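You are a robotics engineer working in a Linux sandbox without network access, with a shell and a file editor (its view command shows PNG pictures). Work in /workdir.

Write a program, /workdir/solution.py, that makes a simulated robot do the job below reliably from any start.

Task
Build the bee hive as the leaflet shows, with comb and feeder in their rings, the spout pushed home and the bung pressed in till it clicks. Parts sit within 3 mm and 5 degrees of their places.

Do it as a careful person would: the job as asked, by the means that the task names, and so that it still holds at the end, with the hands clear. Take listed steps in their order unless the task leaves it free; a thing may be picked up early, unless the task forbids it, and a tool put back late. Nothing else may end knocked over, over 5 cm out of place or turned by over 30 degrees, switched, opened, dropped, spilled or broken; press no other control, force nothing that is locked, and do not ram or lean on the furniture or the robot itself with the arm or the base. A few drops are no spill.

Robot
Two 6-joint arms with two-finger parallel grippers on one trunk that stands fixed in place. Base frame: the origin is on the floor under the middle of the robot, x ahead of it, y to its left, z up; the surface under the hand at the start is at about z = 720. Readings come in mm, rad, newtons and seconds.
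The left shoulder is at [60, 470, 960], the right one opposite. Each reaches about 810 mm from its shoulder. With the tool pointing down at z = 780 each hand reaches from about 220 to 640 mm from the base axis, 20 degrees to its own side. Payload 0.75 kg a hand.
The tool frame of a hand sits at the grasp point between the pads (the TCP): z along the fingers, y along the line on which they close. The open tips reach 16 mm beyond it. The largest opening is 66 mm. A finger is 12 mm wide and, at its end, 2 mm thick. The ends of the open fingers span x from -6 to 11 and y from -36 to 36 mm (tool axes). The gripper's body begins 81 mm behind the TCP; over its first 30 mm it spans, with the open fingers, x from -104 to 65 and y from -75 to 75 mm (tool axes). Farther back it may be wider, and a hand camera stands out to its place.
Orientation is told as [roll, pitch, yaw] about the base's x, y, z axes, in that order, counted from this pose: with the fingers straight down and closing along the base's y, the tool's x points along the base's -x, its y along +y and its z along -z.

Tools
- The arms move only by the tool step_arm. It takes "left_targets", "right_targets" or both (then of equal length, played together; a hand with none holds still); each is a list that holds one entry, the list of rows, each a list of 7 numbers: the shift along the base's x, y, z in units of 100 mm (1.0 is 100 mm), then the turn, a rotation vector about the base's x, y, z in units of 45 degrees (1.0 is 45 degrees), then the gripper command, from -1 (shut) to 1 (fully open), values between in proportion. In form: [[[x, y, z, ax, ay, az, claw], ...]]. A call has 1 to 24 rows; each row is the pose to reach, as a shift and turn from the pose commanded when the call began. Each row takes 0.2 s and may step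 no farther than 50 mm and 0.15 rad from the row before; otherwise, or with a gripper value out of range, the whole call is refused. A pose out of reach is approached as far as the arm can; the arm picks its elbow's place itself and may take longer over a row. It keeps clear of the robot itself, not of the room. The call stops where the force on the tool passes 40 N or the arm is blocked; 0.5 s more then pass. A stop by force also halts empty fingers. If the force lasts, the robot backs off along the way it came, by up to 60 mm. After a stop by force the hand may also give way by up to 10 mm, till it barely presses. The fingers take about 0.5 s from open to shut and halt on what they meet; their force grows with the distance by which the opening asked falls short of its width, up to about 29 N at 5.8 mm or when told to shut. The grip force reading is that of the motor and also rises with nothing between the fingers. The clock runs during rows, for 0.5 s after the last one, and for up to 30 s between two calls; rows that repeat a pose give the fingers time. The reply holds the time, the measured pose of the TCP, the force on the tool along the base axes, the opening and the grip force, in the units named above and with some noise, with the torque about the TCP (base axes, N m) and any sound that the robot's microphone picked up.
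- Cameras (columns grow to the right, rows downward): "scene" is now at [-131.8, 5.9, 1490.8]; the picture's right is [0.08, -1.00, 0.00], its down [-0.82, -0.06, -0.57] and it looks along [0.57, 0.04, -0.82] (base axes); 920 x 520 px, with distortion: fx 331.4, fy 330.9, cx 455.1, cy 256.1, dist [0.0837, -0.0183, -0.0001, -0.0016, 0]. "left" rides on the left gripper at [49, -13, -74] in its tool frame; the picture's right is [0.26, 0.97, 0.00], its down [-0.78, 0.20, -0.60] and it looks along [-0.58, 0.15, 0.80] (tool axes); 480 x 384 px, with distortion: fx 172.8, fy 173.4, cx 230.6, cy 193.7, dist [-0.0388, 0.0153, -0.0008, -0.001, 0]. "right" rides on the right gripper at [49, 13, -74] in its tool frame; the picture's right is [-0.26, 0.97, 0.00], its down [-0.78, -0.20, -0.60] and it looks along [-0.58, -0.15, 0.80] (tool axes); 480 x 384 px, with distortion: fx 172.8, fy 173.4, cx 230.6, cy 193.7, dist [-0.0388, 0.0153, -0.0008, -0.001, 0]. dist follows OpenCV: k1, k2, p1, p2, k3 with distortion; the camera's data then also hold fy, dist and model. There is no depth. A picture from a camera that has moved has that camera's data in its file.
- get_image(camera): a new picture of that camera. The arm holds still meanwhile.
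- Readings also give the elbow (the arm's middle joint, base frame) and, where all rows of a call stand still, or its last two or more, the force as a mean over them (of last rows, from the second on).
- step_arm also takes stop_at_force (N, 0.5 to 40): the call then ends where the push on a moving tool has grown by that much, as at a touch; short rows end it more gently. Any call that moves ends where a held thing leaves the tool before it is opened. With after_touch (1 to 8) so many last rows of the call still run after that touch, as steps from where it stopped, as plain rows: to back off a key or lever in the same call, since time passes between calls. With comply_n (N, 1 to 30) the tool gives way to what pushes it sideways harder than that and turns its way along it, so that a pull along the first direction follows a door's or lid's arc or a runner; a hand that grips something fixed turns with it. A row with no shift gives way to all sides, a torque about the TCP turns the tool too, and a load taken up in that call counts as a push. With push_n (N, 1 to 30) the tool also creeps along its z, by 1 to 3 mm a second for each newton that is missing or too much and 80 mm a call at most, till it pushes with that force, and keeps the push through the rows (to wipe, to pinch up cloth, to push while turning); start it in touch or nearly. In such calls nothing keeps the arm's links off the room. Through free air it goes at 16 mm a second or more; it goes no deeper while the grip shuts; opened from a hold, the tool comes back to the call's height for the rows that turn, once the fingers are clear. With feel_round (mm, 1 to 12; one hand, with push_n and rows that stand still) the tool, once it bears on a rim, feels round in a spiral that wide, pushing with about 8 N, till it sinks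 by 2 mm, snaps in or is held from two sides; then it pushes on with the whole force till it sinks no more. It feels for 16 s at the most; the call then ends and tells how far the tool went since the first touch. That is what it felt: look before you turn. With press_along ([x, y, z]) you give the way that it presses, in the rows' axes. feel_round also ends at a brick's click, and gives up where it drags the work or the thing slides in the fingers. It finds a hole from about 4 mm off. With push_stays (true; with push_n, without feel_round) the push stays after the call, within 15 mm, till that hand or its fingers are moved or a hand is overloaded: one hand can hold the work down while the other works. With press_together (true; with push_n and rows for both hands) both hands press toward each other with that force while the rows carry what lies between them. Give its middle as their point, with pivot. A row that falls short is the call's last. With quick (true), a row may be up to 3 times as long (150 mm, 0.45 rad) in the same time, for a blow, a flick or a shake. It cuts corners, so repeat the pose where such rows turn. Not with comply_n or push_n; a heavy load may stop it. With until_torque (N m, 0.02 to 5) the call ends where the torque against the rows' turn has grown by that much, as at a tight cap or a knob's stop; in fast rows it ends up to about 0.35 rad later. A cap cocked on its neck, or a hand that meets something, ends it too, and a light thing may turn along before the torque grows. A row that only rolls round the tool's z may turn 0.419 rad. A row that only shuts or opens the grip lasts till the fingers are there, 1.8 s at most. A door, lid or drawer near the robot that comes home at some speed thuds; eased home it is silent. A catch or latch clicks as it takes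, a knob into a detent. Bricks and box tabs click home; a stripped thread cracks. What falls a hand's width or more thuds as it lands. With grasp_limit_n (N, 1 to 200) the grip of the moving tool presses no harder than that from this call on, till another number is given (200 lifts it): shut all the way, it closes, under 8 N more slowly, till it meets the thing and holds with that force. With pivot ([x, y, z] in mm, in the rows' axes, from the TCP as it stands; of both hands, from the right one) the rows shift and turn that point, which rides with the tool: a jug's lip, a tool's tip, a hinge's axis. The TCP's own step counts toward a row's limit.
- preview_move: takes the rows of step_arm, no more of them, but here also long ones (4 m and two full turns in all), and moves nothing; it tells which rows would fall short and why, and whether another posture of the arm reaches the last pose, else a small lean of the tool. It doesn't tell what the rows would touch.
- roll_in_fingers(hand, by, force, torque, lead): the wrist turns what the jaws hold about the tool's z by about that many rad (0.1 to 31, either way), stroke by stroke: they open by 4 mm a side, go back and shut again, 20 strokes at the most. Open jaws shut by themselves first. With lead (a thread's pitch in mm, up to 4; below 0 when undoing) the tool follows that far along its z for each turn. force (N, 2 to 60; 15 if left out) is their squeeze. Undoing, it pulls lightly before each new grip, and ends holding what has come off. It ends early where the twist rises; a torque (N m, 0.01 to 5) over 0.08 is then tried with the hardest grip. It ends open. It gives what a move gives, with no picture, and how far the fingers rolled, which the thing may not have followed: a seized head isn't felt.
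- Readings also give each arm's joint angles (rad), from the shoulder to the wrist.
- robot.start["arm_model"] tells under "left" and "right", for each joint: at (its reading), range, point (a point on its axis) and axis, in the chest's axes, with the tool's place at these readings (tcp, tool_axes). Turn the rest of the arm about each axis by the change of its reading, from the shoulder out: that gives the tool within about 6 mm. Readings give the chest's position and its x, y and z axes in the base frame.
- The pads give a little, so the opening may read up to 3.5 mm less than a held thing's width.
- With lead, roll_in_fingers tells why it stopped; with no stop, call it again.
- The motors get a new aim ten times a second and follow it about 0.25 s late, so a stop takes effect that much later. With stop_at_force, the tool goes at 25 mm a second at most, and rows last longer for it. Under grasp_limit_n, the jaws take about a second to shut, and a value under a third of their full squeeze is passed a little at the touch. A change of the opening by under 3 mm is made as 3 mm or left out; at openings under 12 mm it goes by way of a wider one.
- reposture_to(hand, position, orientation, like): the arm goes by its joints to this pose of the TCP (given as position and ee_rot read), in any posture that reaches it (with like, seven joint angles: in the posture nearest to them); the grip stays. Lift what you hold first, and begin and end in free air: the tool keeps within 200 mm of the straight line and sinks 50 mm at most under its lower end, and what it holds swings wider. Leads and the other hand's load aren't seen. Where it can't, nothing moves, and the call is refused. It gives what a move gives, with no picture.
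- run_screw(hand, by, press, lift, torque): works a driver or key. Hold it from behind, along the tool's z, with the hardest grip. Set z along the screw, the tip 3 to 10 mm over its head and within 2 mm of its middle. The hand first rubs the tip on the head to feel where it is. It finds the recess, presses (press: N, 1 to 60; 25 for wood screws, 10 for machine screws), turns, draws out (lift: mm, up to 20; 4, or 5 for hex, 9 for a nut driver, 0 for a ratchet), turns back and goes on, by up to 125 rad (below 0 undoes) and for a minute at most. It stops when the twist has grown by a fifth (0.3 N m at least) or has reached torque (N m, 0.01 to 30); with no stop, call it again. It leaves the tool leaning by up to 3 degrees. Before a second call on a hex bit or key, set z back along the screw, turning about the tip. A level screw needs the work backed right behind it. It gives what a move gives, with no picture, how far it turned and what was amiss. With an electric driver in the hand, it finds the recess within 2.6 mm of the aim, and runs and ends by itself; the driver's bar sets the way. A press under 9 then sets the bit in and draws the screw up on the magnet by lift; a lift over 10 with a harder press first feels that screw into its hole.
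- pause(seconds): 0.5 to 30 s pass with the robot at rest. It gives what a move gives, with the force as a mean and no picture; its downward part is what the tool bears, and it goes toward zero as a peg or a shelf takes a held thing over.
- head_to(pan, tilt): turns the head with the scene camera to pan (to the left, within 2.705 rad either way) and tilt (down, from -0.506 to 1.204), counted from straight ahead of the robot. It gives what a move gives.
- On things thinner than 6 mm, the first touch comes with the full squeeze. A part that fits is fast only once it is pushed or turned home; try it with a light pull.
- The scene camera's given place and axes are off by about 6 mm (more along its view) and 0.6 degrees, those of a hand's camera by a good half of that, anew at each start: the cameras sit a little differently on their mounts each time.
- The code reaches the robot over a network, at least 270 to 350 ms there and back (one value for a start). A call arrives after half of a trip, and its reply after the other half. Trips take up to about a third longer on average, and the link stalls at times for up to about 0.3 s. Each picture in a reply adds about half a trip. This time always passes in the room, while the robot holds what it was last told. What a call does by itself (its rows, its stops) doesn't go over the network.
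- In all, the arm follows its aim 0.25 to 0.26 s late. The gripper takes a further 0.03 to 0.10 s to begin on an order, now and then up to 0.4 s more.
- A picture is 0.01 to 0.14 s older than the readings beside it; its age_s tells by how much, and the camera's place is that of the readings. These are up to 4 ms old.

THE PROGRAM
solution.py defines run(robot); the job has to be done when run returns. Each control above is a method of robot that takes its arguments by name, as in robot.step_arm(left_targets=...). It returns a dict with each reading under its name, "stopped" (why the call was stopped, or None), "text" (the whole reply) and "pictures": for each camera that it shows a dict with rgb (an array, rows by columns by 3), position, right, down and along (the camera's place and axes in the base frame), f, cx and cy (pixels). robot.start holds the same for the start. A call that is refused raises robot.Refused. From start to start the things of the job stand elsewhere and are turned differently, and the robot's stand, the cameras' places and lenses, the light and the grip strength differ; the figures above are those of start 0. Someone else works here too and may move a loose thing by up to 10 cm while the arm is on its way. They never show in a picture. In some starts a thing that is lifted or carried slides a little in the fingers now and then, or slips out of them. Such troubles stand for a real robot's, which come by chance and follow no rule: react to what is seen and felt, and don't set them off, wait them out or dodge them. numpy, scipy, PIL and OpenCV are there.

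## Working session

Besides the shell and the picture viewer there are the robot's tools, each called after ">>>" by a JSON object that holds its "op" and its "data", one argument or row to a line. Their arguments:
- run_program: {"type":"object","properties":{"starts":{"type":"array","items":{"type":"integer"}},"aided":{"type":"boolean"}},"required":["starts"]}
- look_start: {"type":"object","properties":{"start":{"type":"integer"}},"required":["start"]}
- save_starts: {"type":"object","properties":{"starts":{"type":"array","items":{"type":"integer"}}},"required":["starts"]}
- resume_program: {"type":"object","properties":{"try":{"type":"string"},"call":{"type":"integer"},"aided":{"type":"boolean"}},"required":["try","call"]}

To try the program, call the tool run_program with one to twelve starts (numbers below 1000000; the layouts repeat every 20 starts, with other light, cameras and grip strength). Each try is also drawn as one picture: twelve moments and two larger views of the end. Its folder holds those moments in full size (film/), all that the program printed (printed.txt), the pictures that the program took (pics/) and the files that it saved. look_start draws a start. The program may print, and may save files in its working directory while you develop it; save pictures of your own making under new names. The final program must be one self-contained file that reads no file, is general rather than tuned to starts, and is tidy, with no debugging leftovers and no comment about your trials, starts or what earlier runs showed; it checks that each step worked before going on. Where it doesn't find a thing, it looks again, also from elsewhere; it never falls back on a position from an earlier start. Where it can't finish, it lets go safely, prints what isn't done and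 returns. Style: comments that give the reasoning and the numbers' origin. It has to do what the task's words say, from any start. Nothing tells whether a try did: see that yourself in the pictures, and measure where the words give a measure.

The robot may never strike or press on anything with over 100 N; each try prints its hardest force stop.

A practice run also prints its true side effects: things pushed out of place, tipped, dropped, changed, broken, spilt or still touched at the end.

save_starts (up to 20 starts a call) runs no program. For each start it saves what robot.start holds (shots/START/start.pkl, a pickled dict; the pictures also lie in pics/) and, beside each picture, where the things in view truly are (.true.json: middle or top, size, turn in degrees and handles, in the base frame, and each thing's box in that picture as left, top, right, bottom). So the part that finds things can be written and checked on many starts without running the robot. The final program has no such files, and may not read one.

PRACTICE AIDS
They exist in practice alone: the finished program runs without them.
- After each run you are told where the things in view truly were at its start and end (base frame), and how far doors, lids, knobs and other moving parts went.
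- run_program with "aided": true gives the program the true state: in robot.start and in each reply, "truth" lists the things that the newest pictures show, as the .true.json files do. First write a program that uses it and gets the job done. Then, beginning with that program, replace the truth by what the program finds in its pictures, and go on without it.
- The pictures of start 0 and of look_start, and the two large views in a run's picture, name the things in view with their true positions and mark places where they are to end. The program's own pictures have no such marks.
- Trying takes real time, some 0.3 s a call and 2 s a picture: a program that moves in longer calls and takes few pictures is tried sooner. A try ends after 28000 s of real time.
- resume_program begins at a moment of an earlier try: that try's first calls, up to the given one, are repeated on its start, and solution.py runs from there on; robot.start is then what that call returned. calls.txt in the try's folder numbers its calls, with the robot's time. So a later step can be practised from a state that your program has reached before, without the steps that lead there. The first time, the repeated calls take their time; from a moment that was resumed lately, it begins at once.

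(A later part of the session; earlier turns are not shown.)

```bash
cd /workdir; cat src/f_rig.py
```

```text
# ---------------------------------------------------------------- moving

STIFFNESS = np.array([120, 190, 190, 90, 90, 60]) * 1e3     # N mm per rad of lag
# N, from the parts' volumes; the small ones are too light to matter.
WEIGHT = {'blue frame': 3.3, 'green frame': 2.8, 'first yellow frame': 2.6,
          'second yellow frame': 2.6, 'lid': 2.2, 'comb': 0.4}
ROOM = 15.0     # mm kept between a travelling hand and everything else
CLEAR = 13.5    # mm by which the fingers open to let go: 3.5 for the pads' give and 5 a side
PARK = {side: shift(280, SHOULDER[side][1], 1080) @ DOWN for side in SIDES}


def other_side(side):
    return SIDES[side == 'left']


def raised(side, T, rise):
    """The pose lifted, and drawn in as far as keeps the wrist within 585 mm."""
    T = shift(0, 0, rise) @ T
    wrist = T[:3, 3] - T[:3, 2] * WRIST_TO_TCP - SHOULDER[side]
    excess = norm(wrist[:2]) - np.sqrt(max(585 ** 2 - wrist[2] ** 2, 0))
    return shift(*-unit(wrist[:2]) * np.clip(excess, 0, rise), 0) @ T


def distance_apart(A, B):
    """mm between two poses, a rad counting as the 300 mm of a row's limits."""
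    x = twist(inv(A) @ B)
    return max(norm(x[:3]), 300 * norm(x[3:]))


def straight(side, A, B, step):
    """Postures along the straight line from A (left out) to B; None if one is out of reach.

    A joint halts at its stop, so that the tool may tilt off the line.
    """
    n = int(np.ceil(distance_apart(A, B) / step + 1e-6))
    path = [inverse(side, between(A, B, k / n)) for k in range(1, n + 1)]
    return None if any(q is None for q in path) else [np.clip(q, *JOINT_RANGE) for q in path]


def sweep(side, qa, qb, step):
    """Postures from qa (left out) to qb, evenly in the joints, at most step apart."""
    poses = [forward(side, q) for q in np.linspace(qa, qb, 7)]
    longest = 6.2 * max(map(distance_apart, poses, poses[1:]))
    n = int(np.ceil(max(longest, 250 * np.abs(qb - qa).max()) / step + 1e-6))
    return list(np.linspace(qa, qb, n + 1)[1:])


def stroked(side, q, point, stroke):
    """The posture with the wrist turned so that a point of the tool makes a level stroke.

    The wrist has little play, unlike the big joints. A stroke is (x, y, turn about z),
    the turn counted by its way at a frame's pegs, some 50 mm from the middle.
    """
    J = jacobian(side, q, apply(forward(side, q), point))[[0, 1, 5], 3:] * [[1], [1], [50]]
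    return q + np.r_[0, 0, 0, np.linalg.pinv(J, 0.05) @ stroke]


def spiral(reach):
    """Strokes that wind outward in two rounds and back in a third, with a slight twisting."""
    k = np.arange(1, 25)
    size = reach * np.interp(k, (0, 15, 19, 24), (0.25, 1, 1, 0))
    return size[:, None] * np.c_[np.cos(k * np.pi / 4), np.sin(k * np.pi / 4), 0.3 * np.sin(1.9 * k)]


class Rig:
    """The robot together with the estimate. Poses and postures here are true ones."""

    def __init__(self, robot):
        self.robot, self.world = robot, World()
        self.asked = dict.fromkeys(SIDES, FULL_OPENING)
        self.aim, self.trim, self.mount, self.clicked = {}, {}, {}, False
        self.casts = {}         # each camera's colour cast in its first picture, which shows the whole table
        self.shunned = []       # the arms' postures at the setbacks of the present step
        self.barred = []        # pairs of a side and a posture to which this step has found no way
        self.span = dict.fromkeys(SIDES, 0)     # the opening at which each hand last shut on something
        self.take(robot.start)
        self.take_aim()
        for side in SIDES:
            told = Picture(side, robot.start['pictures'][side]).told
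            self.mount[side] = inv(forward(side, self.world.q[side])) @ told
            self.world.put(f'{side} camera', side, self.mount[side], spread(3, 0.3))

    def take_aim(self):
        """At the start and after a stop, the robot commands what keeps the arms where they are.

        aim is the commanded posture, trim the part of the lag that slack() misses.
        """
        for side, q in self.world.q.items():
            self.aim[side], self.trim[side] = q + self.slack(side, q)[0], np.zeros(6)

    def take(self, reply):
        """Takes in a reply. Its tool poses are finer than its joint angles."""
        self.reply = reply
        self.clicked |= any(sound in str(reply.get('heard')) for sound in ('snap', 'click'))
        for side in SIDES:
            roll, pitch, yaw = reply[f'{side}_ee_rot']
            T = pose(rot(Z * yaw) @ rot(Y * pitch) @ rot(X * roll), reply[f'{side}_position'])
            q, coarse = inverse(side, T @ DOWN), np.delete(reply[f'{side}_joint angles'], 2)
            self.world.read(side, coarse if q is None or np.abs(q - coarse).max() > 0.03 else q)
            self.world.opening[side] = reply[f'{side}_opening']

    def picture(self, camera):
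        picture = Picture(camera, self.robot.get_image(camera=camera)['pictures'][camera])
        picture.prepare(self.casts.get(camera))
        self.casts.setdefault(camera, picture.cast)
        if camera in SIDES:     # the arm may have crept since its last reading
            q = inverse(camera, picture.told @ inv(self.mount[camera]))
            if q is not None and np.abs(q - self.world.q[camera]).max() < 0.05:
                self.world.read(camera, q)
        return picture

    def held(self, side):
        return next((name for name, parent in self.world.parent.items()
                     if parent == side and name in SHAPES), None)

    def strain(self, side, path):
        """How awkward the worst posture is; inf near a joint's stop, the stretched arm or wrist."""
        if any(q is None for q in path) or any(
                hand == side and np.abs(path - q).max(1).min() < 0.15 for hand, q in self.barred):
            return np.inf
        q = np.array(path) - self.world.error(side)
        margin = np.minimum(q - JOINT_RANGE[0], JOINT_RANGE[1] - q).min(1)
        _, _, elbow, twirl, bend, roll = q.T
        if margin.min() < 0.06 or elbow.min() < 0.62 or bend.min() < 0.25:
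            return np.inf
        excess = np.maximum([2 * (0.95 - elbow), 0.6 - bend, bend - 1.8, 10 * (0.16 - margin)], 0).sum(0)
        return (excess + 0.15 * twirl ** 2 + 0.04 * roll ** 2).max()

    def distaste(self, side, path):
        """A cost for postures in which a setback came, so that the next attempt differs."""
        return sum(q is not None and np.abs(q - postures[side]).max() < 0.4
                   for postures in self.shunned for q in path)

    # -- clearance

    def obstacles(self, side, leave_out=(), more=()):
        """All that this hand and its load must keep off."""
        (_, right), (back, left) = self.world.area()
        room = [box(-500, 1500, -1500, 1500, 0, TABLE_Z),
                box(-500, 185, -1500, 1500, 0, 833),                # the robot's platform
                box(back + 10, 1500, -1500, 1500, 0, 1000),         # the leaflet
                box(250, 1500, right - 35, -1500, 0, 900),          # the next table, with a mill's crank
                box(250, 1500, right - 130, -1500, 0, 1400),        # the mill
                box(250, 1500, left + 250, 1500, 0, 1100)]          # the counter
        room += [post(*shoulder[:2], 110, 0, 1010) for shoulder in SHOULDER.values()]
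        groups = self.world.groups((side, self.held(side), *leave_out))
        return Solids(groups + [(np.eye(4), room)] + list(more))

    def clearance(self, side, path, obstacles, opening=None, load=None):
        """The least room along a path; load holds further points in the tool's frame."""
        points, extra = hand_points(self.world.opening[side] if opening is None else opening)
        least = np.inf
        for q in path:
            joints, _, T = links(side, q)
            forearm = np.linspace(joints[2], joints[3], 7)
            least = min(least, (obstacles.distance(apply(T, points)) - extra).min(),
                        obstacles.distance(forearm, 120).min() - 45)
            if load is not None:
                least = min(least, obstacles.distance(apply(T, load)).min())
            if least < 0:
                break
        return least

    def load(self, side):
        name = self.held(side)
        return apply(self.world.local[name], SHAPES[name].skin) if name else None

    # -- commands

    def slack(self, side, q):
        """Sag and play of the joints, in rad.

        At rest the command minus the reading is the sag plus or minus the play, by
        the way the joint last moved. Both grow with the weight that a joint bears.
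        """
        points, _, T = links(side, q)
        out = (norm(points[3, :2] - SHOULDER[side][:2]) / 550) ** 2
        sag = np.array([0, -5 - 15 * out, -12 - 4 * out, 0, 3, 0]) * 1e-3
        play = np.array([5.5, 4 + 11 * out, 7, 2.3, 1.5, 3.3]) * 1e-3
        name = self.held(side)
        if name in WEIGHT:
            centre = apply(T @ self.world.local[name], SHAPES[name].centre)
            bend = WEIGHT[name] * jacobian(side, q, centre)[2] / STIFFNESS
            return sag + bend, play + 0.3 * np.abs(bend)
        return sag, play

    def command(self, side, commands, hold=0, **options):
        """Plays commanded postures as rows. A stop or a slip ends it with a Setback."""
        rows = []
        for q in np.clip(commands, JOINT_RANGE[0] + 0.02, JOINT_RANGE[1] - 0.02):
            rows += sweep(side, rows[-1] if rows else self.aim[side], q, 44)
        rows += rows[-1:] * hold
        claw = 2 * self.asked[side] / FULL_OPENING - 1
        while rows:
            chunk, rows, A = rows[:24], rows[24:], forward(side, self.aim[side])
            poses = [forward(side, q) for q in chunk]
            targets = [np.r_[(T[:3, 3] - A[:3, 3]) / 100,
                             rotvec(T[:3, :3] @ A[:3, :3].T) / (45 * DEG), claw].tolist() for T in poses]
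            openings = dict(self.world.opening)
            self.take(self.robot.step_arm(**{f'{side}_targets': [targets]}, **options))
            self.aim[side] = chunk[-1]
            if self.reply['stopped'] or 'out of reach' in self.reply['text']:
                self.take_aim()
                raise Setback(f'the {side} arm {self.reply["stopped"] or "fell short"}')
            for hand in SIDES:
                if self.held(hand) and self.world.opening[hand] < openings[hand] - 3.5:
                    raise Setback(f'the {self.held(hand)} slips from the fingers')

    def drive(self, side, path, free=True, hold=0):
        """Follows postures, one a row, each joint's command leading by its sag and play.

        Where nothing can hold the hand back (free), the lag that remains mends the trim.
        Rows count from the robot's own command, so a lag after long moves also mends the aim.
        """
        start = q = self.world.q[side]
        sag, play = self.slack(side, q)
        way = np.clip((self.aim[side] - q - sag - self.trim[side]) / play, -1, 1)
        commands = []
        for target in path - self.world.error(side):
            moves = np.abs(target - q) > 4e-4
            way = np.where(moves, np.sign(target - q), way)
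            if not commands:    # all joints take up their play first, to set off together
                commands.append(q + sag + self.trim[side] + way * play)
            self.trim[side] *= np.exp(-np.abs(target - q).max())
            q = np.where(moves, target, q)
            sag, play = self.slack(side, q)
            commands.append(q + sag + self.trim[side] + way * play)
        self.command(side, commands, hold)
        if distance_apart(forward(side, q), forward(side, self.world.q[side])) > 25:
            raise Setback(f'the {side} arm is held back')
        if free:
            lag = (q - self.world.q[side]) * (q != start)
            self.trim[side] += 0.4 * lag
            self.aim[side] = self.aim[side] - 0.2 * lag * (len(path) > 6)

    def press(self, side, T, force, way=-Z, reach=0):
        """Presses with the tips, by leading the joints till their springs give that force.

        Under load the hand drifts aside, so 2 N a mm steer it back in line with the pose T.
        Strokes of the wrist then free what has wedged.
        """
        q, tips = self.world.q[side], 16 * Z
        drift = apply(self.world.pose(side), tips) - apply(T, tips)
        load = force * way - np.clip(2 * (drift - (drift @ way) * way), -5, 5)
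        lead = load @ jacobian(side, q, apply(forward(side, q), tips))[:3] / STIFFNESS
        sag, play = self.slack(side, q)
        command = q + sag + lead + np.clip(lead, -play, play)
        rocking = [stroked(side, command, tips, stroke) for stroke in spiral(reach)[12:] if reach]
        self.command(side, [*np.linspace(self.aim[side], command, 4)[1:], *rocking], hold=3)

    def grip(self, side, opening, force=200):
        self.asked[side] = opening
        self.command(side, [self.aim[side]], hold=2, grasp_limit_n=force)
        self.span[side] = self.world.opening[side] * (opening == 0)

    def unclasp(self, side):
        """Opens the fingers till they press on nothing.

        A part may have slid up between their roots, where it holds them less far
        apart. So they open beyond the width at which they shut on it.
        """
        for _ in range(4):
            self.grip(side, min(max(self.world.opening[side], self.span[side]) + CLEAR, FULL_OPENING))
            if self.reply[f'{side}_gripper_force'] < 5:
                return
        raise Setback(f'the {side} hand does not come free')

    def slide(self, side, T, step=12, free=True):
        """Moves the tool straight to T, by step mm a row."""
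        path = straight(side, self.world.pose(side), T, step)
        if path is None or np.abs(np.diff([self.world.joints(side)] + path, axis=0)).max() > 1:
            raise NoWay(f'the {side} arm cannot go straight there')
        self.drive(side, path, free, hold=1)

    def lift(self, side, rise):
        self.slide(side, raised(side, self.world.pose(side), rise))

    def sink(self, side):
        """Lowers the hand straight down till it or its load is about to touch something."""
        T, obstacles, load = self.world.pose(side), self.obstacles(side), self.load(side)
        path = [self.world.joints(side)]
        for depth in range(0, 500, 4):
            q = inverse(side, shift(0, 0, -depth) @ T)
            if q is None or self.clearance(side, [q], obstacles, load=load) <= 0:
                break
            path.append(q)
        self.drive(side, path, free=False, hold=1)

    def settle(self, side, T, point, tolerance=(0.7, 0.7, 2), axes=np.eye(3)):
        """Brings a point that rides on the tool to where it is with the tool at T.

        The tolerances hold along the given axes. Every move of the three big joints
        ends about a millimetre at random, so as few of them as possible take part,
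        and the wrist does the rest at the price of a slight tilt.
        """
        scale = np.r_[tolerance, [0.6 * DEG] * 3]
        turned = np.kron(np.eye(2), axes.T) / scale[:, None]
        aim = apply(T @ inv(self.world.pose(side)), point)
        on_tool = apply(inv(T), aim)
        for _ in range(3):
            now, q = self.world.pose(side), self.world.joints(side)
            error = turned @ np.r_[aim - apply(now, on_tool), rotvec(T[:3, :3] @ now[:3, :3].T)]
            if np.abs(error).max() < 1:
                return True
            J = turned @ jacobian(side, q, apply(now, on_tool))
            options = []
            for big in itertools.product((False, True), repeat=3):
                used = np.array(big + (True,) * 3)
                step = np.zeros(6)
                step[used] = np.linalg.lstsq(J[:, used], error, rcond=None)[0]
                options.append((norm(error - J @ step) ** 2 + 1.0 * sum(big), step))
            self.drive(side, [q + min(options, key=first)[1]], hold=1)
        return False

    def wiggle(self, side, poses, point, strokes):
        """Makes for the poses while the wrist strokes a point, one stroke to each pose."""
        on_tool, path = apply(inv(self.world.pose(side)), point), [inverse(side, T) for T in poses]
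        if any(q is None for q in path):
            raise Setback(f'the {side} arm cannot go there')
        self.drive(side, [stroked(side, q, on_tool, stroke) for q, stroke in zip(path, strokes)], False, 1)

    def route(self, side, goal, ignore=()):
        """The lowest way to a posture that keeps clear: up, across and down."""
        if goal is None:
            raise NoWay(f'the {side} arm does not reach so far')
        start, load, obstacles = self.world.joints(side), self.load(side), self.obstacles(side, ignore)
        span = self.world.opening[side] if self.held(side) else self.asked[side]
        A, B = forward(side, start), forward(side, goal)
        step = 30 if self.held(side) else 42
        ends = [self.clearance(side, [q], obstacles, span, load) for q in (start, goal)]
        if ends[1] < 2:
            raise NoWay(f'no room for the {side} hand there')
        park = inverse(side, PARK[side])
        for vias, level in itertools.product(([], [park]), (0, 30, 60, 80, 100, 125, 150, 180, 210, 245, 280)):
            rises = [max(0, min(A[2, 3], B[2, 3]) + level - T[2, 3]) for T in (A, B)]
            up, down = (straight(side, T, raised(side, T, rise), step) if rise else []
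                        for T, rise in zip((A, B), rises))
            if up is None or down is None:
                continue
            up, down = [start] + up, down[::-1] + [goal]
            if max(np.abs(np.diff(leg, axis=0)).max(initial=0) for leg in (up, down)) > 0.6:
                continue
            stops = [up[-1], *vias, down[0]]
            across = [q for a, b in zip(stops, stops[1:]) for q in sweep(side, a, b, step)]
            if (self.clearance(side, across, obstacles, span, load) >= min(ROOM, max(ends) - 2, level + min(ends) - 2)
                    and all(self.clearance(side, leg, obstacles, span, load) >= min(ROOM, end - 2)
                            for leg, end in zip((up, down), ends))):
                return up[1:] + across + down[1:]
        raise NoWay(f'no clear way for the {side} arm')

    def travel(self, side, goal, opening=None):
        if opening is not None:
            self.asked[side] = opening
        try:
            self.drive(side, self.route(side, goal), hold=1)
        except NoWay:
            if goal is not None:
                self.barred.append((side, goal))
            raise

    def park(self, side):
        """Takes an arm to its waiting place, after the other one if that bars the way."""
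        if distance_apart(self.world.pose(side), PARK[side]) > 60:
            try:
                self.travel(side, inverse(side, PARK[side]))
            except NoWay:
                for hand in (other_side(side), side):
                    self.travel(hand, inverse(hand, PARK[hand]))

    def viewpoint(self, side, target, distances, azimuths, elevations, cost, more=(), room=25):
        """A free posture whose camera has the target in sight, clear of the fingers.

        The azimuths are those of the camera as seen from the target. cost(q, azimuth)
        adds the caller's wishes; more holds groups that will stand in the way.
        """
        mount = self.world.local[f'{side} camera']
        look = mount[:3, :3] @ unit(np.array([0, -0.4, 1]))     # the picture's upper half
        options = []
        for (i, distance), azimuth, (k, elevation) in itertools.product(
                enumerate(distances), azimuths, enumerate(elevations)):
            out = (turn(Z, azimuth) @ turn(Y, -elevation))[:3, 0]
            eye = target + distance * out
            for roll in range(0, 360, 20):
                R = rot(out * roll * DEG) @ aligning(look, -out)
                q = inverse(side, pose(R, eye - R @ mount[:3, 3]))
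                strain = self.strain(side, [q])
                if strain < np.inf:
                    options.append((strain + cost(q, azimuth) + 0.4 * (i + k) + self.distaste(side, [q]), q, eye))
        obstacles, between_us = self.obstacles(side, more=more), self.obstacles(side)
        for _, q, eye in sorted(options, key=first):
            if (not between_us.hide((target + 0.35 * (eye - target))[None], eye)[0]
                    and self.clearance(side, [q], obstacles, FULL_OPENING) >= room):
                return q
        return None
```

```bash
cd /workdir/dev; ./n.sh 045_start345 0 400 | grep -n -i -B3 -A3 "missed" | head -50
```

```text
19-[36] drag left z [-0.16 -0.06 -0.98] to [404.  46. 720.] 74.85 -140.98
20-[42]   settle left False [ 0.8 -1.   0.7]
21-[44] grip left (0, 200) 0.00 25.50
22:[44] SETBACK the fingers missed the floor
23-[46] grip left (13.5,) 14.00 0.40
24-[49]   search scene comb [(0.39, [591.0, 423.0, 724.0], 1), (0.39, [591.0, 423.0, 724.0], 1)]
25-[49]   search scene bung [(0.32, [341.0, -175.0, 724.0], 1), (0.32, [343.0, -176.0, 724.0], 1)]
--
28-[51] drag left z [-0.16 -0.06 -0.98] to [404.  46. 720.] 74.76 -140.98
29-[57]   settle left False [ 1.6 -1.2 -0.9]
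30-[59] grip left (0, 200) 0.00 25.60
31:[59] SETBACK the fingers missed the floor
32-[61] grip left (13.5,) 13.80 0.00
33-[64]   search scene comb [(0.4, [593.0, 421.0, 724.0], 1), (0.4, [593.0, 421.0, 724.0], 1)]
34-[64]   search scene bung [(0.33, [342.0, -177.0, 724.0], 1), (0.33, [341.0, -175.0, 724.0], 1)]
```

```bash
cd /workdir/dev; ./n.sh 045_start345 34 80 all | head -60; python3 k52.py 045_start345 36 76 left; python3 k54.py 045_start345 0 90 floor
```

```text
[35] === step 1 clear_site t=107 cpu=27
[36] === step 2 lay_floor t=107 cpu=28
[36]   miss floor [-60.9  44.1  -0.1] 144.17
[36] drag left z [-0.16 -0.06 -0.98] to [404.  46. 720.] 74.85 -140.98
[38]   track left floor ok met 0.65 sc 0.50 sh 0.89 chi 0 r [-0.1  0.3 -0.5] [-0.1 -0.1  0. ]
[42]   settle left False [ 0.8 -1.   0.7]
[44] grip left (0, 200) 0.00 25.50
[44] SETBACK the fingers missed the floor
[46] grip left (13.5,) 14.00 0.40
[49] === step 2 lay_floor t=135 cpu=29
[51]   track left floor ok met 0.66 sc 0.67 sh 1.00 chi 0 r [-0.5 -1.4 -0.5] [ 0.   0.  -0.1]
[51]   miss floor [-61.   45.3  -0.5] 144.26
[51] drag left z [-0.16 -0.06 -0.98] to [404.  46. 720.] 74.76 -140.98
[53]   track left floor ok met 0.59 sc 0.48 sh 0.89 chi 1 r [1.  0.7 0.5] [ 0.1 -0.4  0.1]
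[57]   settle left False [ 1.6 -1.2 -0.9]
[59] grip left (0, 200) 0.00 25.60
[59] SETBACK the fingers missed the floor
[61] grip left (13.5,) 13.80 0.00
[64] === step 2 lay_floor t=166 cpu=31
[66]   track left floor ok met 0.66 sc 0.70 sh 0.98 chi 11 r [  1.3 -18.   -0.3] [-0.2  0.3  0.1]
[66]   miss floor [-71.1  56.9  -1. ] 144.03
[66] drag left z [-0.13 -0.11 -0.98] to [404.  46. 720.] 74.99 -140.98
[68]   track left floor ok met 0.63 sc 0.48 sh 0.90 chi 1 r [-0.7  0.3  0.6] [-0.  -0.2 -0.1]
[71]   settle left True [-0.1 -0.3 -2. ]
[73] grip left (0, 200) 59.10 32.90
[76] grip left (66.0,) 66.00 0.10
[80]   track left floor ok met 0.64 sc 0.66 sh 0.98 chi 3 r [ 4.1 -3.3 -2.6] [-0.3  0.4  1.8]
[80]   miss floor [3.4 3.4 0.2] 2.43
36 get_image None None None None None
37 step_arm (19, array([ 198.2, -429.1, -256.4,   -5.6,   -9.9,  -86.1,    1. ])) [476.7, 47.4, 811.0] [-4.8, 3.8, 0.0] 66.0 None
38 get_image None None None None None
39 step_arm (6, array([  2.9,  -7. , -40.6,  -0.1,  -0.2,   0.2,   1. ])) [481.4, 43.9, 773.5] [-5.2, 4.2, 1.1] 66.0 None
40 step_arm (3, array([-0.4, -0.2,  0.1, -0.3,  0.3, -0.1,  1. ])) [481.6, 42.9, 773.8] [-3.6, 2.6, 2.4] 66.0 None
41 step_arm (3, array([-0.3, -0.3,  0. , -0.1,  0.1, -0.1,  1. ])) [481.8, 42.6, 773.8] [-4.1, 3.4, 0.7] 66.0 None
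42 step_arm (3, array([-0.7,  0.1, -0.1,  0. ,  0.2, -0.1,  1. ])) [481.6, 41.0, 774.1] [-0.3, 1.1, 0.7] 66.0 None
43 step_arm (6, array([  1.3,  -2.2, -11.6,   0.3,  -0.7,   0.4,   1. ])) [484.6, 38.2, 769.3] [-3.3, 4.8, 4.2] 66.0 None
44 step_arm (3, array([ 0.,  0.,  0.,  0.,  0.,  0., -1.])) [482.0, 38.9, 764.0] [-4.5, 4.6, 1.4] 0.0 None
45 pause None [482.0, 38.8, 764.0] [-4.0, 4.4, 1.5] 0.0 None
46 step_arm (3, array([ 0. ,  0. ,  0. ,  0. ,  0. ,  0. , -0.6])) [482.2, 38.8, 764.0] [-0.9, 2.1, 2.2] 14.0 None
47 step_arm (6, array([ 3.5, -2.9, 61.3, -1.2, -1.3,  0.2, -0.6])) [481.6, 38.4, 805.6] [-0.5, 0.8, -2.8] 14.0 None
48 step_arm (19, array([-203. ,  440.7,  249.2,    5.6,   11.8,   85.3,   -0.6])) [286.3, 467.8, 1081.7] [3.2, -0.3, 2.0] 14.0 None
49 get_image None None None None None
50 step_arm (16, array([ 210.6, -379.9, -213.7,  -25.9,   -4.1,  -19.7,    1. ])) [492.0, 93.9, 861.4] [-4.7, 2.9, 1.2] 65.5 None
51 get_image None None None None None
52 step_arm (11, array([-11.7, -46.5, -44.1,  15.9, -23.2, -62.7,   1. ])) [481.4, 50.0, 815.2] [-5.0, 4.7, 0.2] 65.5 None
53 get_image None None None None None
54 step_arm (6, array([  1.2,  -8.7, -42.7,  -0.1,  -0.3,   0.5,   1. ])) [481.6, 43.3, 772.7] [-4.6, 5.1, 0.6] 65.5 None
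55 step_arm (3, array([-0.4, -1.1,  0. , -0.4,  0.1, -0.3,  1. ])) [481.7, 40.2, 773.2] [-0.8, 0.8, 1.0] 65.5 None
56 step_arm (3, array([-0.1,  2.1, -0.5,  0.6,  0.1,  0.2,  1. ])) [481.0, 42.6, 772.5] [-5.1, 5.0, 1.7] 65.5 None
57 step_arm (3, array([ 0.5, -1.7,  0.3, -0.5, -0.2, -0.3,  1. ])) [483.3, 40.6, 772.5] [-1.3, 1.9, 0.3] 65.5 None
58 step_arm (5, array([  0.1,  -1.1, -11.1,   0.4,  -0. ,   0.2,   1. ])) [484.3, 39.9, 768.4] [-5.9, 7.9, 7.9] 66.0 None
59 step_arm (3, array([ 0.,  0.,  0.,  0.,  0.,  0., -1.])) [480.9, 36.2, 764.0] [-2.7, 2.3, 0.6] 0.0 None
60 pause None [481.0, 36.3, 763.9] [-2.8, 1.0, 0.3] 0.0 None
61 step_arm (3, array([ 0. ,  0. ,  0. ,  0. ,  0. ,  0. , -0.6])) [483.1, 38.1, 764.1] [-4.0, 4.8, 2.1] 13.8 None
62 step_arm (6, array([ 4.2, -3.1, 61.7, -1.2, -1.6, -0.1, -0.6])) [483.8, 38.9, 803.0] [-0.5, 0.3, -1.4] 14.0 None
63 step_arm (19, array([-204.3,  440.4,  250.2,    5.1,   11.8,   85.7,   -0.6])) [288.9, 468.5, 1082.9] [2.1, 0.0, 1.5] 14.0 None
64 get_image None None None None None
65 step_arm (18, array([ 167.5, -421.2, -209.3,  -16.5,  -14.9,   21.4,    1. ])) [449.2, 58.1, 862.5] [-3.1, 3.5, 0.4] 65.5 None
66 get_image None None None None None
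67 step_arm (14, array([ 49.7,  -5.2, -47.2,  20.5,  -6.9, -84.1,   1. ])) [496.9, 47.6, 816.4] [-5.4, 4.9, 0.5] 65.5 None
68 get_image None None None None None
69 step_arm (6, array([ -1.4, -13.7, -43.2,   0.2,  -0.5,  -0.6,   1. ])) [499.5, 37.9, 774.2] [-5.9, 6.2, 1.4] 65.5 None
70 step_arm (3, array([-2.8,  1.5, -0.6,  0.3,  0.9,  0. ,  1. ])) [497.6, 37.7, 772.6] [-0.1, 0.3, 0.2] 65.5 None
71 step_arm (3, array([ 2.4,  0.6,  0.1,  0.2, -0.7,  0.1,  1. ])) [498.3, 38.1, 771.5] [1.0, -1.3, 0.6] 65.5 None
72 step_arm (5, array([  4.3,   0.9, -11.3,  -0.6,  -0. ,   0.2,   1. ])) [501.9, 36.4, 764.4] [-0.3, 0.0, 0.5] 65.5 None
73 step_arm (3, array([ 0.,  0.,  0.,  0.,  0.,  0., -1.])) [501.7, 36.0, 764.3] [0.1, 0.4, 4.3] 59.1 None
74 step_arm (24, array([-102.8,   -6.2,   11.3,   -4.6,    4.7,   91.4,   -1. ])) [402.9, 36.5, 763.5] [4.2, -4.4, -2.8] 58.7 None
75 step_arm (14, array([ 10.2,   9.9, -13.1,  -1.1,   3.2,  52.7,  -1. ])) [405.8, 38.6, 762.4] [-5.1, 4.1, 1.6] 58.7 None
76 step_arm (3, array([0., 0., 0., 0., 0., 0., 1.])) [408.6, 40.2, 762.4] [-1.0, 0.9, 1.7] 66.0 None
2 hive floor [498.0, 43.0, 738.0] 75 [125.0, 155.0, 37.0]
49 hive floor [499.0, 43.0, 738.0] 75 [125.0, 155.0, 37.0]
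64 hive floor [515.0, 39.0, 738.0] 75 [125.0, 155.0, 37.0]
80 hive floor [399.0, 51.0, 738.0] -139 [125.0, 155.0, 37.0]
```

```bash
cd /workdir/dev; grep -h "missed the floor" ../runs/0[2-4]*/notes.txt | wc -l; grep -l "missed the floor" ../runs/0[2-4]*/notes.txt; grep -h " drag " ../runs/0[2-4]*/notes.txt | wc -l; cat rq.py
```

```text
5
../runs/027_start52/notes.txt
../runs/029_start110/notes.txt
../runs/037_start306/notes.txt
../runs/045_start345/notes.txt
283
"""rq.py run n:name ... : crops round the best logged fit in each picture, plain and with the outline"""
from lib import *
R=Run(sys.argv[1]); tiles=[]
for a in sys.argv[2:]:
    n,_,nm=a.partition(':'); p=R.pic(int(n)); best=None
    for e in R.tracks:
        if e['n']==int(n) and nm in e['name'] and e['T'] is not None:
            w=R.world(e); si=w.sight(p,e['name']); s=si.match(e['T'],0)[0]
            if best is None or s>best[0]: best=(s,e,si)
    s,e,si=best; T=e['T']; pts=p.pixels(apply(T,SHAPES[e['name']].skin))
    c=(pts.min(0)+pts.max(0))/2; h=max((pts.max(0)-pts.min(0)).max()*.8,25); size=320
    k=size/2/h; M=np.array([[k,0,size/2-c[0]*k],[0,k,size/2-c[1]*k]])
    im=cv2.warpAffine(p.rgb[:,:,::-1].astype(np.uint8),M,(size,size),flags=cv2.INTER_CUBIC); plain=im.copy()
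    for u in p.pixels(apply(T,si.edges(T)[0][:,:3])): cv2.circle(im,tuple(int(round(x*8)) for x in M@np.r_[u,1]),9,(0,255,0),-1,cv2.LINE_AA,3)
    cv2.putText(im,f'{n} {p.camera} {s:.2f} {e["ok"]}',(4,16),0,.5,(255,255,255),1); tiles+=[plain,im]
while len(tiles)%4: tiles.append(tiles[0]*0)
cv2.imwrite('/workdir/dev/v.png',np.vstack([np.hstack(tiles[i:i+4]) for i in range(0,len(tiles),4)]))
```

```bash
cd /workdir; cat src/[a-z]_*.py > solution.py; python3 -c "import ast;ast.parse(open('solution.py').read())"; python3 -m pyflakes solution.py 2>&1 | head; awk 'length>120' solution.py | wc -l; grep -n -i -E "truth|open\(|pickle|imwrite|\.save|start [0-9]|trial|earlier run|TODO|debug" solution.py; md5sum solution.py; cat src/a_geom.py
```

```text
python3.13: No module named pyflakes
0
d1e1eb432594694e6f7b34f996fc7b86  solution.py
"""Builds the bee hive of the leaflet with two soft arms and three cameras.

The arms' readings are off by millimetres and degrees, while the pegs and holes
leave about a millimetre. So the program keeps one running estimate (a Kalman
filter) of the arms' errors, the cameras' mounts and every part's pose, and
feeds it by fitting the parts' known edges to the pictures. One hand carries a
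part while the other hand's camera watches the joint from the side.

Lengths are in mm. A pose is a 4 x 4 matrix, a twist is (shift, rotation vector).
"""
import collections
import contextlib
import copy
import functools
import itertools

import cv2
import numpy as np
from numpy.lib.stride_tricks import sliding_window_view

DEG = np.pi / 180
X, Y, Z = np.eye(3)
TABLE_Z = 720.0
SIDES = ('left', 'right')


class Setback(Exception):
    """A step went wrong in a way that another attempt may mend."""


class NoWay(Setback):
    """An arm has no clear way. It has not moved."""


# ---------------------------------------------------------------- geometry

def first(items):
    return items[0]


def norm(v):
    return np.sqrt(np.einsum('...i,...i', v, v, dtype=float))


def unit(v):
    return v / (norm(v)[..., None] + 1e-12)


def rot(vector):
    return cv2.Rodrigues(np.asarray(vector, float))[0]


def rotvec(R):
    return cv2.Rodrigues(np.ascontiguousarray(R))[0].ravel()


def pose(R=np.eye(3), p=0):
    T = np.eye(4)
    T[:3, :3], T[:3, 3] = R, p
    return T


def shift(x, y, z):
    return pose(p=(x, y, z))


def turn(axis, degrees):
    return pose(rot(axis * degrees * DEG))


def inv(T):
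    return pose(T[:3, :3].T, -T[:3, :3].T @ T[:3, 3])


def apply(T, points):
    return points @ T[:3, :3].T + T[:3, 3]


def nudge(x):
    return pose(rot(x[3:]), x[:3])


def twist(T):
    return np.r_[T[:3, 3], rotvec(T[:3, :3])]


def adjoint(T):
    """Carries a twist from the frame T into the frame that T is given in."""
    A = np.zeros((6, 6))
    A[:3, :3] = A[3:, 3:] = T[:3, :3]
    A[:3, 3:] = np.cross(T[:3, 3], T[:3, :3].T).T
    return A


def between(A, B, share):
    return A @ nudge(twist(inv(A) @ B) * share)


def aligning(a, b):
    """The least rotation that turns the direction a into b."""
    axis = np.cross(a, b)
    return rot(unit(axis) * np.arctan2(norm(axis), a @ b))


def heading(v):
    return np.arctan2(v[1], v[0]) / DEG


def wrap(degrees):
    return (degrees + 180) % 360 - 180


def lying(T):
    return abs(T[2, 2]) < 0.7


def spread(mm, degrees, frame=np.eye(4)):
    """Covariance of a twist from its standard deviations along and about a frame's axes."""
    root = adjoint(frame) * np.r_[np.ones(3) * mm, np.ones(3) * degrees * DEG]
    return root @ root.T


def box(x0, x1, y0, y1, z0, z1):
    return [(x0 + x1) / 2, (y0 + y1) / 2, (z0 + z1) / 2,
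            abs(x1 - x0) / 2, abs(y1 - y0) / 2, abs(z1 - z0) / 2, 0]


def post(x, y, r, z0, z1):
    return [x, y, (z0 + z1) / 2, r, r, (z1 - z0) / 2, 1]


class Solids:
    """Boxes and cylinders, given as pairs of a pose and a list of box() or post()."""

    def __init__(self, groups):
        rows = np.array([row for _, group in groups for row in group], float)
        poses = np.array([T for T, group in groups for _ in group])
        self.axes, self.half, self.round = poses[:, :3, :3], rows[:, 3:6], rows[:, 6:] > 0
        self.centre = poses[:, :3, 3] + np.einsum('mij,mj->mi', self.axes, rows[:, :3])
        self.size = norm(self.half)

    def distance(self, points, far=70.0):
        """Distance of each point from the nearest solid, below 0 inside, far at most."""
        middle = points.mean(0)
        near = norm(self.centre - middle) < self.size + norm(points - middle).max() + far
        local = np.abs((points - self.centre[near, None]) @ self.axes[near])
        radial = np.hypot(local[..., 0], local[..., 1])
        local[..., 0] = np.where(self.round[near], radial, local[..., 0])
        local[..., 1] *= ~self.round[near]
        out = local - self.half[near, None]
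        return (norm(np.maximum(out, 0)) + np.minimum(out.max(2), 0)).min(0, initial=far)

    def hide(self, points, eye):
        """Which of the points are hidden from the eye."""
        middle = points.sum(0) / max(len(points), 1)
        way = eye - middle
        foot = middle + np.clip((self.centre - middle) @ way / (way @ way), 0, 1)[:, None] * way
        near = norm(self.centre - foot) < self.size + norm(points - middle).max(initial=0)
        start = (points - self.centre[near, None]) @ self.axes[near]
        ray = (eye - points) @ self.axes[near] + 1e-9
        half = self.half[near, None] - 0.4      # so that a solid doesn't hide its own edges
        t1, t2 = (-half - start) / ray, (half - start) / ray
        (x, y, _), (u, v, _) = start.T, ray.T
        a, b = u * u + v * v, x * u + y * v
        root = np.sqrt(np.maximum(b * b - a * (x * x + y * y - half.T[0] ** 2), 0))
        root[:, ~self.round[near, 0]] = np.inf
        enter = functools.reduce(np.maximum, np.minimum(t1, t2).T, (-b - root) / a)
        leave = functools.reduce(np.minimum, np.maximum(t1, t2).T, (-b + root) / a)
        return ((leave > enter) & (leave > 0) & (leave < 1)).any(1)
```

```bash
cd /workdir; cat src/b_shapes.py src/d_arm.py
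```

```text
# ---------------------------------------------------------------- the kit
# Sizes are those of the kit, measured from close-up pictures. A part's origin
# is the middle of its underside; x runs from peg to peg and -y is the front.

HALF, INNER = 62.5, 44.5            # a frame's outer and inner half width
PEG_X, PEG_R, PEG_H = 53.5, 4.0, 11.0
FLOOR_H, LID_H, BOARD_H = 26.0, 16.0, 8.0
HOLE_Z = 22.4                       # the entrance, over the blue frame's underside
SPOUT_SHANK, SPOUT_LENGTH = 16.0, 44.0
BUNG_SHANK, BUNG_H = 12.0, 28.0


def line(a, b, facing=(0, 0, 0), step=5.0):
    """Rows of (point, tangent, the side from which alone the edge shows)."""
    a, b = np.array(a, float), np.array(b, float)
    n = max(2, round(norm(b - a) / step))
    share = np.linspace(0, 1, n + 2)[1:-1, None]
    return np.c_[a + share * (b - a), np.tile(np.r_[unit(b - a), facing], (n, 1))]


def circle(x, y, z, r, facing=(0, 0, 0)):
    a = np.linspace(0, 2 * np.pi, int(np.clip(3 * r, 10, 30)), endpoint=False)
    return np.c_[x + r * np.cos(a), y + r * np.sin(a), z + 0 * a,
                 -np.sin(a), np.cos(a), 0 * a, np.tile(facing, (len(a), 1))]


def ring_edges(inner, outer, z0, z1):
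    """A low ring: its foot shows outside on the near side, inside on the far side."""
    rows = [circle(0, 0, z1, inner), circle(0, 0, z1, outer)]
    for r, sign in ((inner, -1), (outer, 1)):
        rows.append(circle(0, 0, z0, r))
        rows[-1][:, 6:] = sign * unit(rows[-1][:, :3] * (1, 1, 0)) - 0.3 * Z
    return rows


def moved(T, rows):
    """Moves rows of a point followed by directions."""
    turned = rows[:, 3:].reshape(len(rows), -1, 3) @ T[:3, :3].T
    return np.c_[apply(T, rows[:, :3]), turned.reshape(len(rows), -1)]


def box_edges(solid, step=7.0):
    centre, half = np.array(solid[:3]), np.array(solid[3:6])
    corners = [np.array(c) for c in itertools.product((-1, 1), repeat=3)]
    return np.vstack([line(centre + a * half, centre + b * half, step=step)
                      for a, b in itertools.combinations(corners, 2) if (a != b).sum() == 1])


def grid(xs, ys, zs):
    return np.array(list(itertools.product(xs, ys, zs)), float)


def spots(points, facing):
    """Rows of (point, normal) at which a surface's colour is looked up."""
    return np.c_[points, np.broadcast_to(facing, points.shape)]


def ring_spots(r, z, facing=None):
    a = np.arange(12) * np.pi / 6
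    out = np.c_[np.cos(a), np.sin(a), 0 * a]
    return spots(r * out + z * Z, out if facing is None else facing)


class Shape:
    """What a part fills and what it looks like.

    cones are (x, y, r0, z0, r1, z1): their outlines depend on the viewpoint.
    colours are pairs of a colour's name and spots() of that colour.
    yaws are the turns that a search has to try, twins the further turns after
    which the part looks nearly the same, rests its poses over its footprint (the
    usual one first), levels the heights at which other parts can lie on it, and
    blur the mm by which its edges may differ from these.
    """

    def __init__(self, solids, edges, colours, cones=(), yaws=(0,), twins=(),
                 rests=(np.eye(4),), levels=(), blur=0.25):
        self.solids, self.edges, self.cones = solids, np.vstack(edges), cones
        self.yaws, self.twins, self.rests, self.levels, self.blur = yaws, twins, rests, levels, blur
        self.spots = np.vstack([points for _, points in colours])
        self.spot_colours = np.concatenate(
            [[list(COLOURS).index(name)] * len(points) for name, points in colours])
        self.body = Solids([(np.eye(4), solids)])
        self.skin = np.vstack([self.edges[::2, :3], self.spots[:, :3]])
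        low, high = self.edges[:, :3].min(0), self.edges[:, :3].max(0)
        self.centre, self.half = (low + high) / 2, (high - low) / 2
        self.radius = self.half.max()
        self.round = all(solid[6] for solid in solids)

    def outline(self, eye):
        """Rows of (point, tangent) of the edges that show from the eye."""
        edges = self.edges
        rows = [edges[((eye - edges[:, :3]) * edges[:, 6:]).sum(1) >= 0, :6]]
        for x, y, r0, z0, r1, z1 in self.cones:
            slope = (r1 - r0) / (z1 - z0)
            cos = (r0 + slope * (eye[2] - z0)) / (np.hypot(eye[0] - x, eye[1] - y) + 1e-9)
            if abs(cos) < 1:
                rise = np.linspace(0, z1 - z0, round((z1 - z0) / 3) + 2)[1:-1, None]
                for a in np.arctan2(eye[1] - y, eye[0] - x) + np.arccos(cos) * np.array([-1, 1]):
                    out = np.array([np.cos(a), np.sin(a), 0])
                    along = Z + slope * out
                    rows.append(np.c_[(x, y, z0) + r0 * out + rise * along,
                                      np.tile(unit(along), (len(rise), 1))])
        rows = np.vstack(rows)
        return rows[~self.body.hide(rows[:, :3], eye)]


def pegs(z):
    """Solids, edges and cones of the two pegs, whose tops are chamfered."""
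    xs, neck = (-PEG_X, PEG_X), z + PEG_H - 1.4
    return ([post(x, 0, PEG_R, z, neck) for x in xs] + [post(x, 0, 2.6, neck, z + PEG_H) for x in xs],
            [circle(x, 0, height, PEG_R) for x in xs for height in (z, neck)],
            [(x, 0, PEG_R, z, PEG_R, neck) for x in xs])


def frame_shape(paint, h, inside=()):
    solids, edges, cones = pegs(h)
    solids += [box(s * INNER, s * HALF, -HALF, HALF, 0, h) for s in (-1, 1)]
    solids += [box(-HALF, HALF, s * INNER, s * HALF, 0, h) for s in (-1, 1)]
    edges += list(inside)
    colours = []
    # The paint stops 1.5 mm short of the wood's edges and stands 0.3 mm proud.
    # Where a painted face shows, the paint's rim is the clearer edge, except at
    # a corner that stands against the background.
    x, y, z0, z1 = HALF - 1.2, -HALF - 0.3, 1.4, h - 1.7
    for angle in (0, 90, 180, 270):
        side = [line((-x, y, z1), (x, y, z1), -Y),
                line((-HALF, -HALF, h), (HALF, -HALF, h), Y),
                line((-INNER, -INNER, h), (INNER, -INNER, h))]
        for s in (-1, 1):
            side += [line((s * x, y, z0), (s * x, y, z1), s * X),
                     line((s * HALF, -HALF, 0), (s * HALF, -HALF, h), -s * X),
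                     line((s * 9, y, z0), (s * x, y, z0), -Y)]
        if paint == 'blue' and angle == 0:
            # The entrance lies in a bare patch, 21 wide and 32.4 high.
            side += [line((s * 10.6, y, z0), (s * 10.6, y, 32.4), -Y, 4) for s in (-1, 1)]
            side += [line((-10.6, y, 32.4), (10.6, y, 32.4), -Y, 4),
                     moved(shift(0, -HALF, HOLE_Z) @ turn(X, 90), circle(0, 0, 0, 7.4, Z))]
        T = turn(Z, angle)
        edges.append(moved(T, np.vstack(side)))
        face = grid((-50, -35, -20, 20, 35, 50), [y], (0.3 * h, 0.7 * h))
        colours += [(paint, moved(T, spots(face, -Y))),
                    ('wood', moved(T, spots(grid((-30, 30), [-PEG_X], [h]), Z)))]
    if paint == 'blue':
        return Shape(solids, edges, colours, cones, range(0, 90, 9), (90, 180, 270), levels=[h + 5])
    solids.append(box(-INNER, INNER, -INNER, INNER, 0, 5))
    return Shape(solids, edges, colours, cones, range(0, 90, 9), (90,), levels=[5, h + 5])


def floor_shape():
    """The origin is under the ring; the landing board adds 30 mm in front."""
    solids, edges, cones = pegs(FLOOR_H)
    plate = box(-HALF, HALF, -HALF - 30, HALF, 14, FLOOR_H)
    solids += [plate, box(-HALF + 6, HALF - 6, -HALF - 25, HALF - 5, 0, 14)]
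    edges += [box_edges(plate, 5)] + ring_edges(27, 31, FLOOR_H, FLOOR_H + 5)
    top = grid((-52, -38, 38, 52), (-65, -40, -15, 20, 50), [FLOOR_H])
    return Shape(solids, edges, [('wood', spots(top, Z))], cones, range(0, 180, 9), (180,),
                 levels=[FLOOR_H + 2])


def lid_shape():
    solids = [box(-HALF, HALF, -HALF, HALF, 0, LID_H)]
    solids += [box(-HALF, HALF, s * 41, s * 57.5, LID_H, 31.5) for s in (-1, 1)]
    edges = [box_edges(solid) for solid in solids]
    edges += [circle(0, 0, LID_H, 9.45)] + [circle(x, 0, LID_H, 4.5) for x in (-PEG_X, PEG_X)]
    xs = (-50, -30, 30, 50)
    colours = [('red', spots(grid(xs + (-10, 10), (-49, 49), [31.5]), Z)),
               ('pink', spots(grid(xs, (-18, 18), [LID_H]), Z))]
    return Shape(solids, edges, colours, yaws=range(0, 180, 9), levels=[LID_H])


def round_shape(colour, tiers, extra=(), slants=(0,), usually_lies=False, **more):
    """A turned part from its tiers (r0, z0, r1, z1).

    It may stand, be upturned, or lie with its x up and its axis dipping by one of the slants.
    """
    edges = [circle(0, 0, z, r) for r, z in np.unique(np.reshape(tiers, (-1, 2)), axis=0)]
    faces = [ring_spots(max(r0, r1), z0 + (z1 - z0) * s)
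             for r0, z0, r1, z1 in tiers for s in (0.3, 0.7)]
    (foot_r, foot, _, _), (_, _, top_r, top) = tiers[0], tiers[-1]
    faces += [ring_spots(0.6 * top_r, top, Z), ring_spots(0.6 * foot_r, foot, -Z)]
    tipped = [turn(Y, -90 - slant) @ shift(0, 0, -(foot + top) / 2) for slant in slants]
    rests = [np.eye(4), *(shift(0, 0, -apply(T, np.vstack(edges)[:, :3])[:, 2].min()) @ T for T in tipped),
             shift(0, 0, foot + top) @ turn(Y, 180)]
    solids = [post(0, 0, (r0 + r1) / 2, z0, z1) for r0, z0, r1, z1 in tiers]
    solids += [post(0, 0, above[0] - 1, below[3] - 1, above[1] + 1) for below, above in zip(tiers, tiers[1:])
               if above[1] > below[3]]
    return Shape(solids, edges + list(extra), [(colour, np.vstack(faces))],
                 [(0, 0, *tier) for tier in tiers], rests=rests[usually_lies:], **more)


def board_shape():
    """A parts board. Its rim, along +y, is on the far side from the robot."""
    solids = [box(-150, 150, -155, 155, 0, BOARD_H), box(-150, 150, 147, 155, 0, 30)]
    top = grid((-138, -70, 0, 70, 138), (-143, -70, 0, 60, 115), [BOARD_H])
    return Shape(solids, [box_edges(solid, 16) for solid in solids],
                 [('grey', spots(top, Z))], yaws=range(-105, -74, 5))


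def fingertips_shape():
    """The open fingers' outlines in the tool's frame, as the hands' cameras see them."""
    edges, dark = [], []
    for s in (-1, 1):
        a, b = np.array([8.65, s * 33.1, 16.05]), np.array([-1.5, s * 32.9, 15.7])
        edges += [line(a, b, step=1.3), line(a, a + (7.65, s * 14.45, -36), step=3),
                  line(b, b + (-6.25, s * 1.5, -20), step=2.5)]
        dark += [(3.5 + x * (3 + 0.2 * k), s * 33, 14 - k) for x in (-1, 1) for k in (0, 6, 12)]
    return Shape([box(0, 1, 0, 1, -200, -199)], edges, [('black', spots(np.array(dark), -Z))])


# A tint is (log green/red, log blue/red, log brightness). Each picture is shifted
# till the table has this one, which takes out the light and the camera's cast.
TABLE_TINT = np.array([-0.44, -0.99, 4.61])
# Mean and scatter of each material's hue (degrees), saturation and brightness.
COLOURS = {
    'grey': ((-114.5, 0.5, 4.75), (5, 0.1, 0.35)),
    'wood': ((-111, 0.78, 5.1), (2.5, 0.1, 0.2)),
    'blue': ((110, 0.5, 4.05), (28, 0.25, 0.4)),     # the red table's glow turns it purple
    'green': ((-28, 0.43, 3.8), (24, 0.13, 0.35)),
    'yellow': ((-103.8, 1.77, 4.1), (2, 0.25, 0.3)),
    'red': ((-128.8, 1.87, 4.53), (2.5, 0.3, 0.3)),
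    'pink': ((-119.3, 1.21, 4.78), (1.5, 0.13, 0.2)),
    'wax': ((-109.5, 1.25, 4.4), (1.5, 0.2, 0.4)),
    'orange': ((-111.3, 2.06, 3.75), (2.5, 0.35, 0.4)),
    'cork': ((-112.5, 0.9, 4.6), (1.8, 0.14, 0.45)),
    'straw': ((-107, 0.9, 4.65), (2.3, 0.17, 0.5)),
    'black': ((0, 0.2, 3.3), (1000, 0.25, 0.6)),
}

HONEY_FRAME = frame_shape('yellow', 40, ring_edges(16.5, 20, 5, 9) + [
    line((-INNER, y, 5), (INNER, y, 5)) for y in (-34.5, 34.5)])
SHAPES = {
    'lid': lid_shape(),
    'blue frame': frame_shape('blue', 60),
    'green frame': frame_shape('green', 45, [circle(0, 0, 5, 30)]),
    'first yellow frame': HONEY_FRAME,
    'second yellow frame': HONEY_FRAME,
    'floor': floor_shape(),
    'first board': board_shape(),
    'second board': board_shape(),
    # The comb is four rounded discs, each 8 high.
    'comb': round_shape('wax', [(r, z + 2, r, z + 6) for r, z in ((25, 0), (24, 8), (22, 16), (18, 24))],
                        slants=[18], blur=0.7),
    'feeder': round_shape('orange', [(15, 0, 17, 27.7)], [circle(0, 0, 27.7, 14.9)], slants=[-4]),
    # The spout's z runs from its nose to its mouth, and it rests on its side.
    'spout': round_shape('straw', [(6.85, 0, 6.85, SPOUT_SHANK),
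                                   (11, SPOUT_SHANK, 11, SPOUT_LENGTH)],
                         [circle(0, 0, SPOUT_LENGTH, 5.7)], usually_lies=True),
    # The bung lies on its head's side, or on its head's rim and its shank's tip.
    'bung': round_shape('cork', [(7.6, 0, 9, 1.2), (9, 1.2, 9, BUNG_SHANK), (13.9, BUNG_SHANK, 13.9, BUNG_H - 0.5)],
                        slants=[0, -26]),
}
IN_CHOCKS = SHAPES['spout'].rests[0]
CHOCKS = shift(75.4, -87, BOARD_H) @ turn(Z, 90)      # they are fixed to the left board
FINGERTIPS = fingertips_shape()
BOARDS = ('first board', 'second board')


# ---------------------------------------------------------------- the arms
# Link lengths and joint ranges are those of robot.start['arm_model'].

SHOULDER = {'left': np.array([60.0, 470, 960]), 'right': np.array([60.0, -470, 960])}
MIRROR = {'left': -1, 'right': 1}       # the left arm counts joints 1, 4 and 6 the other way
UPPER_ARM, FOREARM, WRIST_TO_TCP = np.array([60.0, 0, 300]), 300.0, 199.8
JOINT_RANGE = np.array([[-3.05, -1.81, 0.03, -3.05, -1.83, -3.05],
                        [3.05, 1.22, 3.10, 3.05, 2.19, 3.05]])
DOWN = turn(Y, 180)                     # the tool's pose at roll = pitch = yaw = 0
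# A finger's half width and thickness along the tool's z; its middle is at x = 3.
FINGER = np.array([[-75, 23, 26], [-45, 30, 26], [-20, 17, 19], [0, 10, 8.5], [16, 5.2, 2]])
FULL_OPENING = 66.0
PAD = shift(3, 0, 8)                    # midway between the spots with which the fingers hold
GRIPPER = [box(-22, 26, -75, 75, -103, -72),        # the fingers' rail
           box(26, 60, -36, 36, -100, -73),         # the camera
           box(-104, -22, -40, 40, -150, -100),     # the housing
           box(-40, 45, -45, 45, -200, -100)]       # motor and wrist


def links(side, q):
    """Points on the six joints' axes, these axes, and the tool's pose."""
    sign = MIRROR[side]
    A = rot(Z * sign * q[0])
    B = A @ rot(Y * q[1])
    C = B @ rot(Y * q[2])
    D = C @ rot(Z * sign * q[3])
    R = D @ rot(Y * q[4]) @ rot(Z * sign * q[5])
    shoulder = SHOULDER[side]
    elbow = shoulder + B @ UPPER_ARM
    wrist = elbow + C[:, 2] * FOREARM
    return (np.array([shoulder, shoulder, elbow, wrist, wrist, wrist]),
            np.array([sign * Z, A[:, 1], A[:, 1], sign * C[:, 2], D[:, 1], sign * R[:, 2]]),
            pose(R, wrist + R[:, 2] * WRIST_TO_TCP))


def forward(side, q):
    return links(side, q)[2]


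def jacobian(side, q, point=0 * Z):
    """The twist about a point, in base axes, that each joint gives the tool."""
    points, axes, _ = links(side, q)
    return np.c_[np.cross(axes, point - points), axes].T


def inverse(side, T):
    """Joint angles with the elbow up and the wrist bent forward, or None."""
    wrist = T[:3, 3] - T[:3, 2] * WRIST_TO_TCP - SHOULDER[side]
    a, b, c = norm(UPPER_ARM), FOREARM, norm(wrist)
    if not 50 < c < a + b:
        return None
    azimuth = np.arctan2(wrist[1], wrist[0])
    zenith = np.arccos(wrist[2] / c)
    upper = zenith - np.arccos((a * a + c * c - b * b) / (2 * a * c))
    upper -= np.arctan2(UPPER_ARM[0], UPPER_ARM[2])
    fore = zenith + np.arccos((b * b + c * c - a * a) / (2 * b * c))
    M = (rot(Z * azimuth) @ rot(Y * fore)).T @ T[:3, :3]
    sign = MIRROR[side]
    return np.array([sign * azimuth, upper, fore - upper, sign * np.arctan2(M[1, 2], M[0, 2]),
                     np.arccos(np.clip(M[2, 2], -1, 1)), sign * np.arctan2(M[2, 1], -M[2, 0])])


def finger_size(z):
    return np.interp(z, FINGER[:, 0], FINGER[:, 1]), np.interp(z, FINGER[:, 0], FINGER[:, 2])


def arm_solids(side, q, opening):
    """The arm as groups for Solids; the links are cylinders of 45 mm radius."""
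    points, _, tool = links(side, q)
    hand = list(GRIPPER)
    cuts = (16, 10, 4, -2, -8, -14, -22, -32, -45, -75)
    for z1, z0 in zip(cuts, cuts[1:]):
        width, thickness = finger_size((z0 + z1) / 2)
        recess = 8 * (z1 < -20)     # the fingers' roots leave the camera's view free
        hand += [box(PAD[0, 3] - width, PAD[0, 3] + width,
                     s * (opening / 2 + recess), s * (opening / 2 + thickness), z0 - 1, z1) for s in (-1, 1)]
    return [(tool, hand)] + [(pose(aligning(Z, b - a), a), [post(0, 0, 45, -30, norm(b - a) + 30)])
                             for a, b in (points[1:3], points[2:4])]


def hand_points(opening):
    """Points on the hand's skin in the tool's frame, and the extra room each needs."""
    fingers = []
    for z in (16, 10, 3, -5, -14, -24, -34, -45, -58, -70):
        width, thickness = finger_size(z)
        fingers += [(PAD[0, 3] + x * width, s * (opening / 2 + y * thickness), z) for s in (-1, 1)
                    for x, y in ((-1, 0), (0, 0), (1, 0), (-0.6, 1), (0.6, 1))]
    body = np.vstack([box_edges(solid, 16)[:, :3] for solid in GRIPPER])
    return np.vstack([fingers, body]), np.r_[np.zeros(len(fingers)), np.full(len(body), 5.0)]
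```

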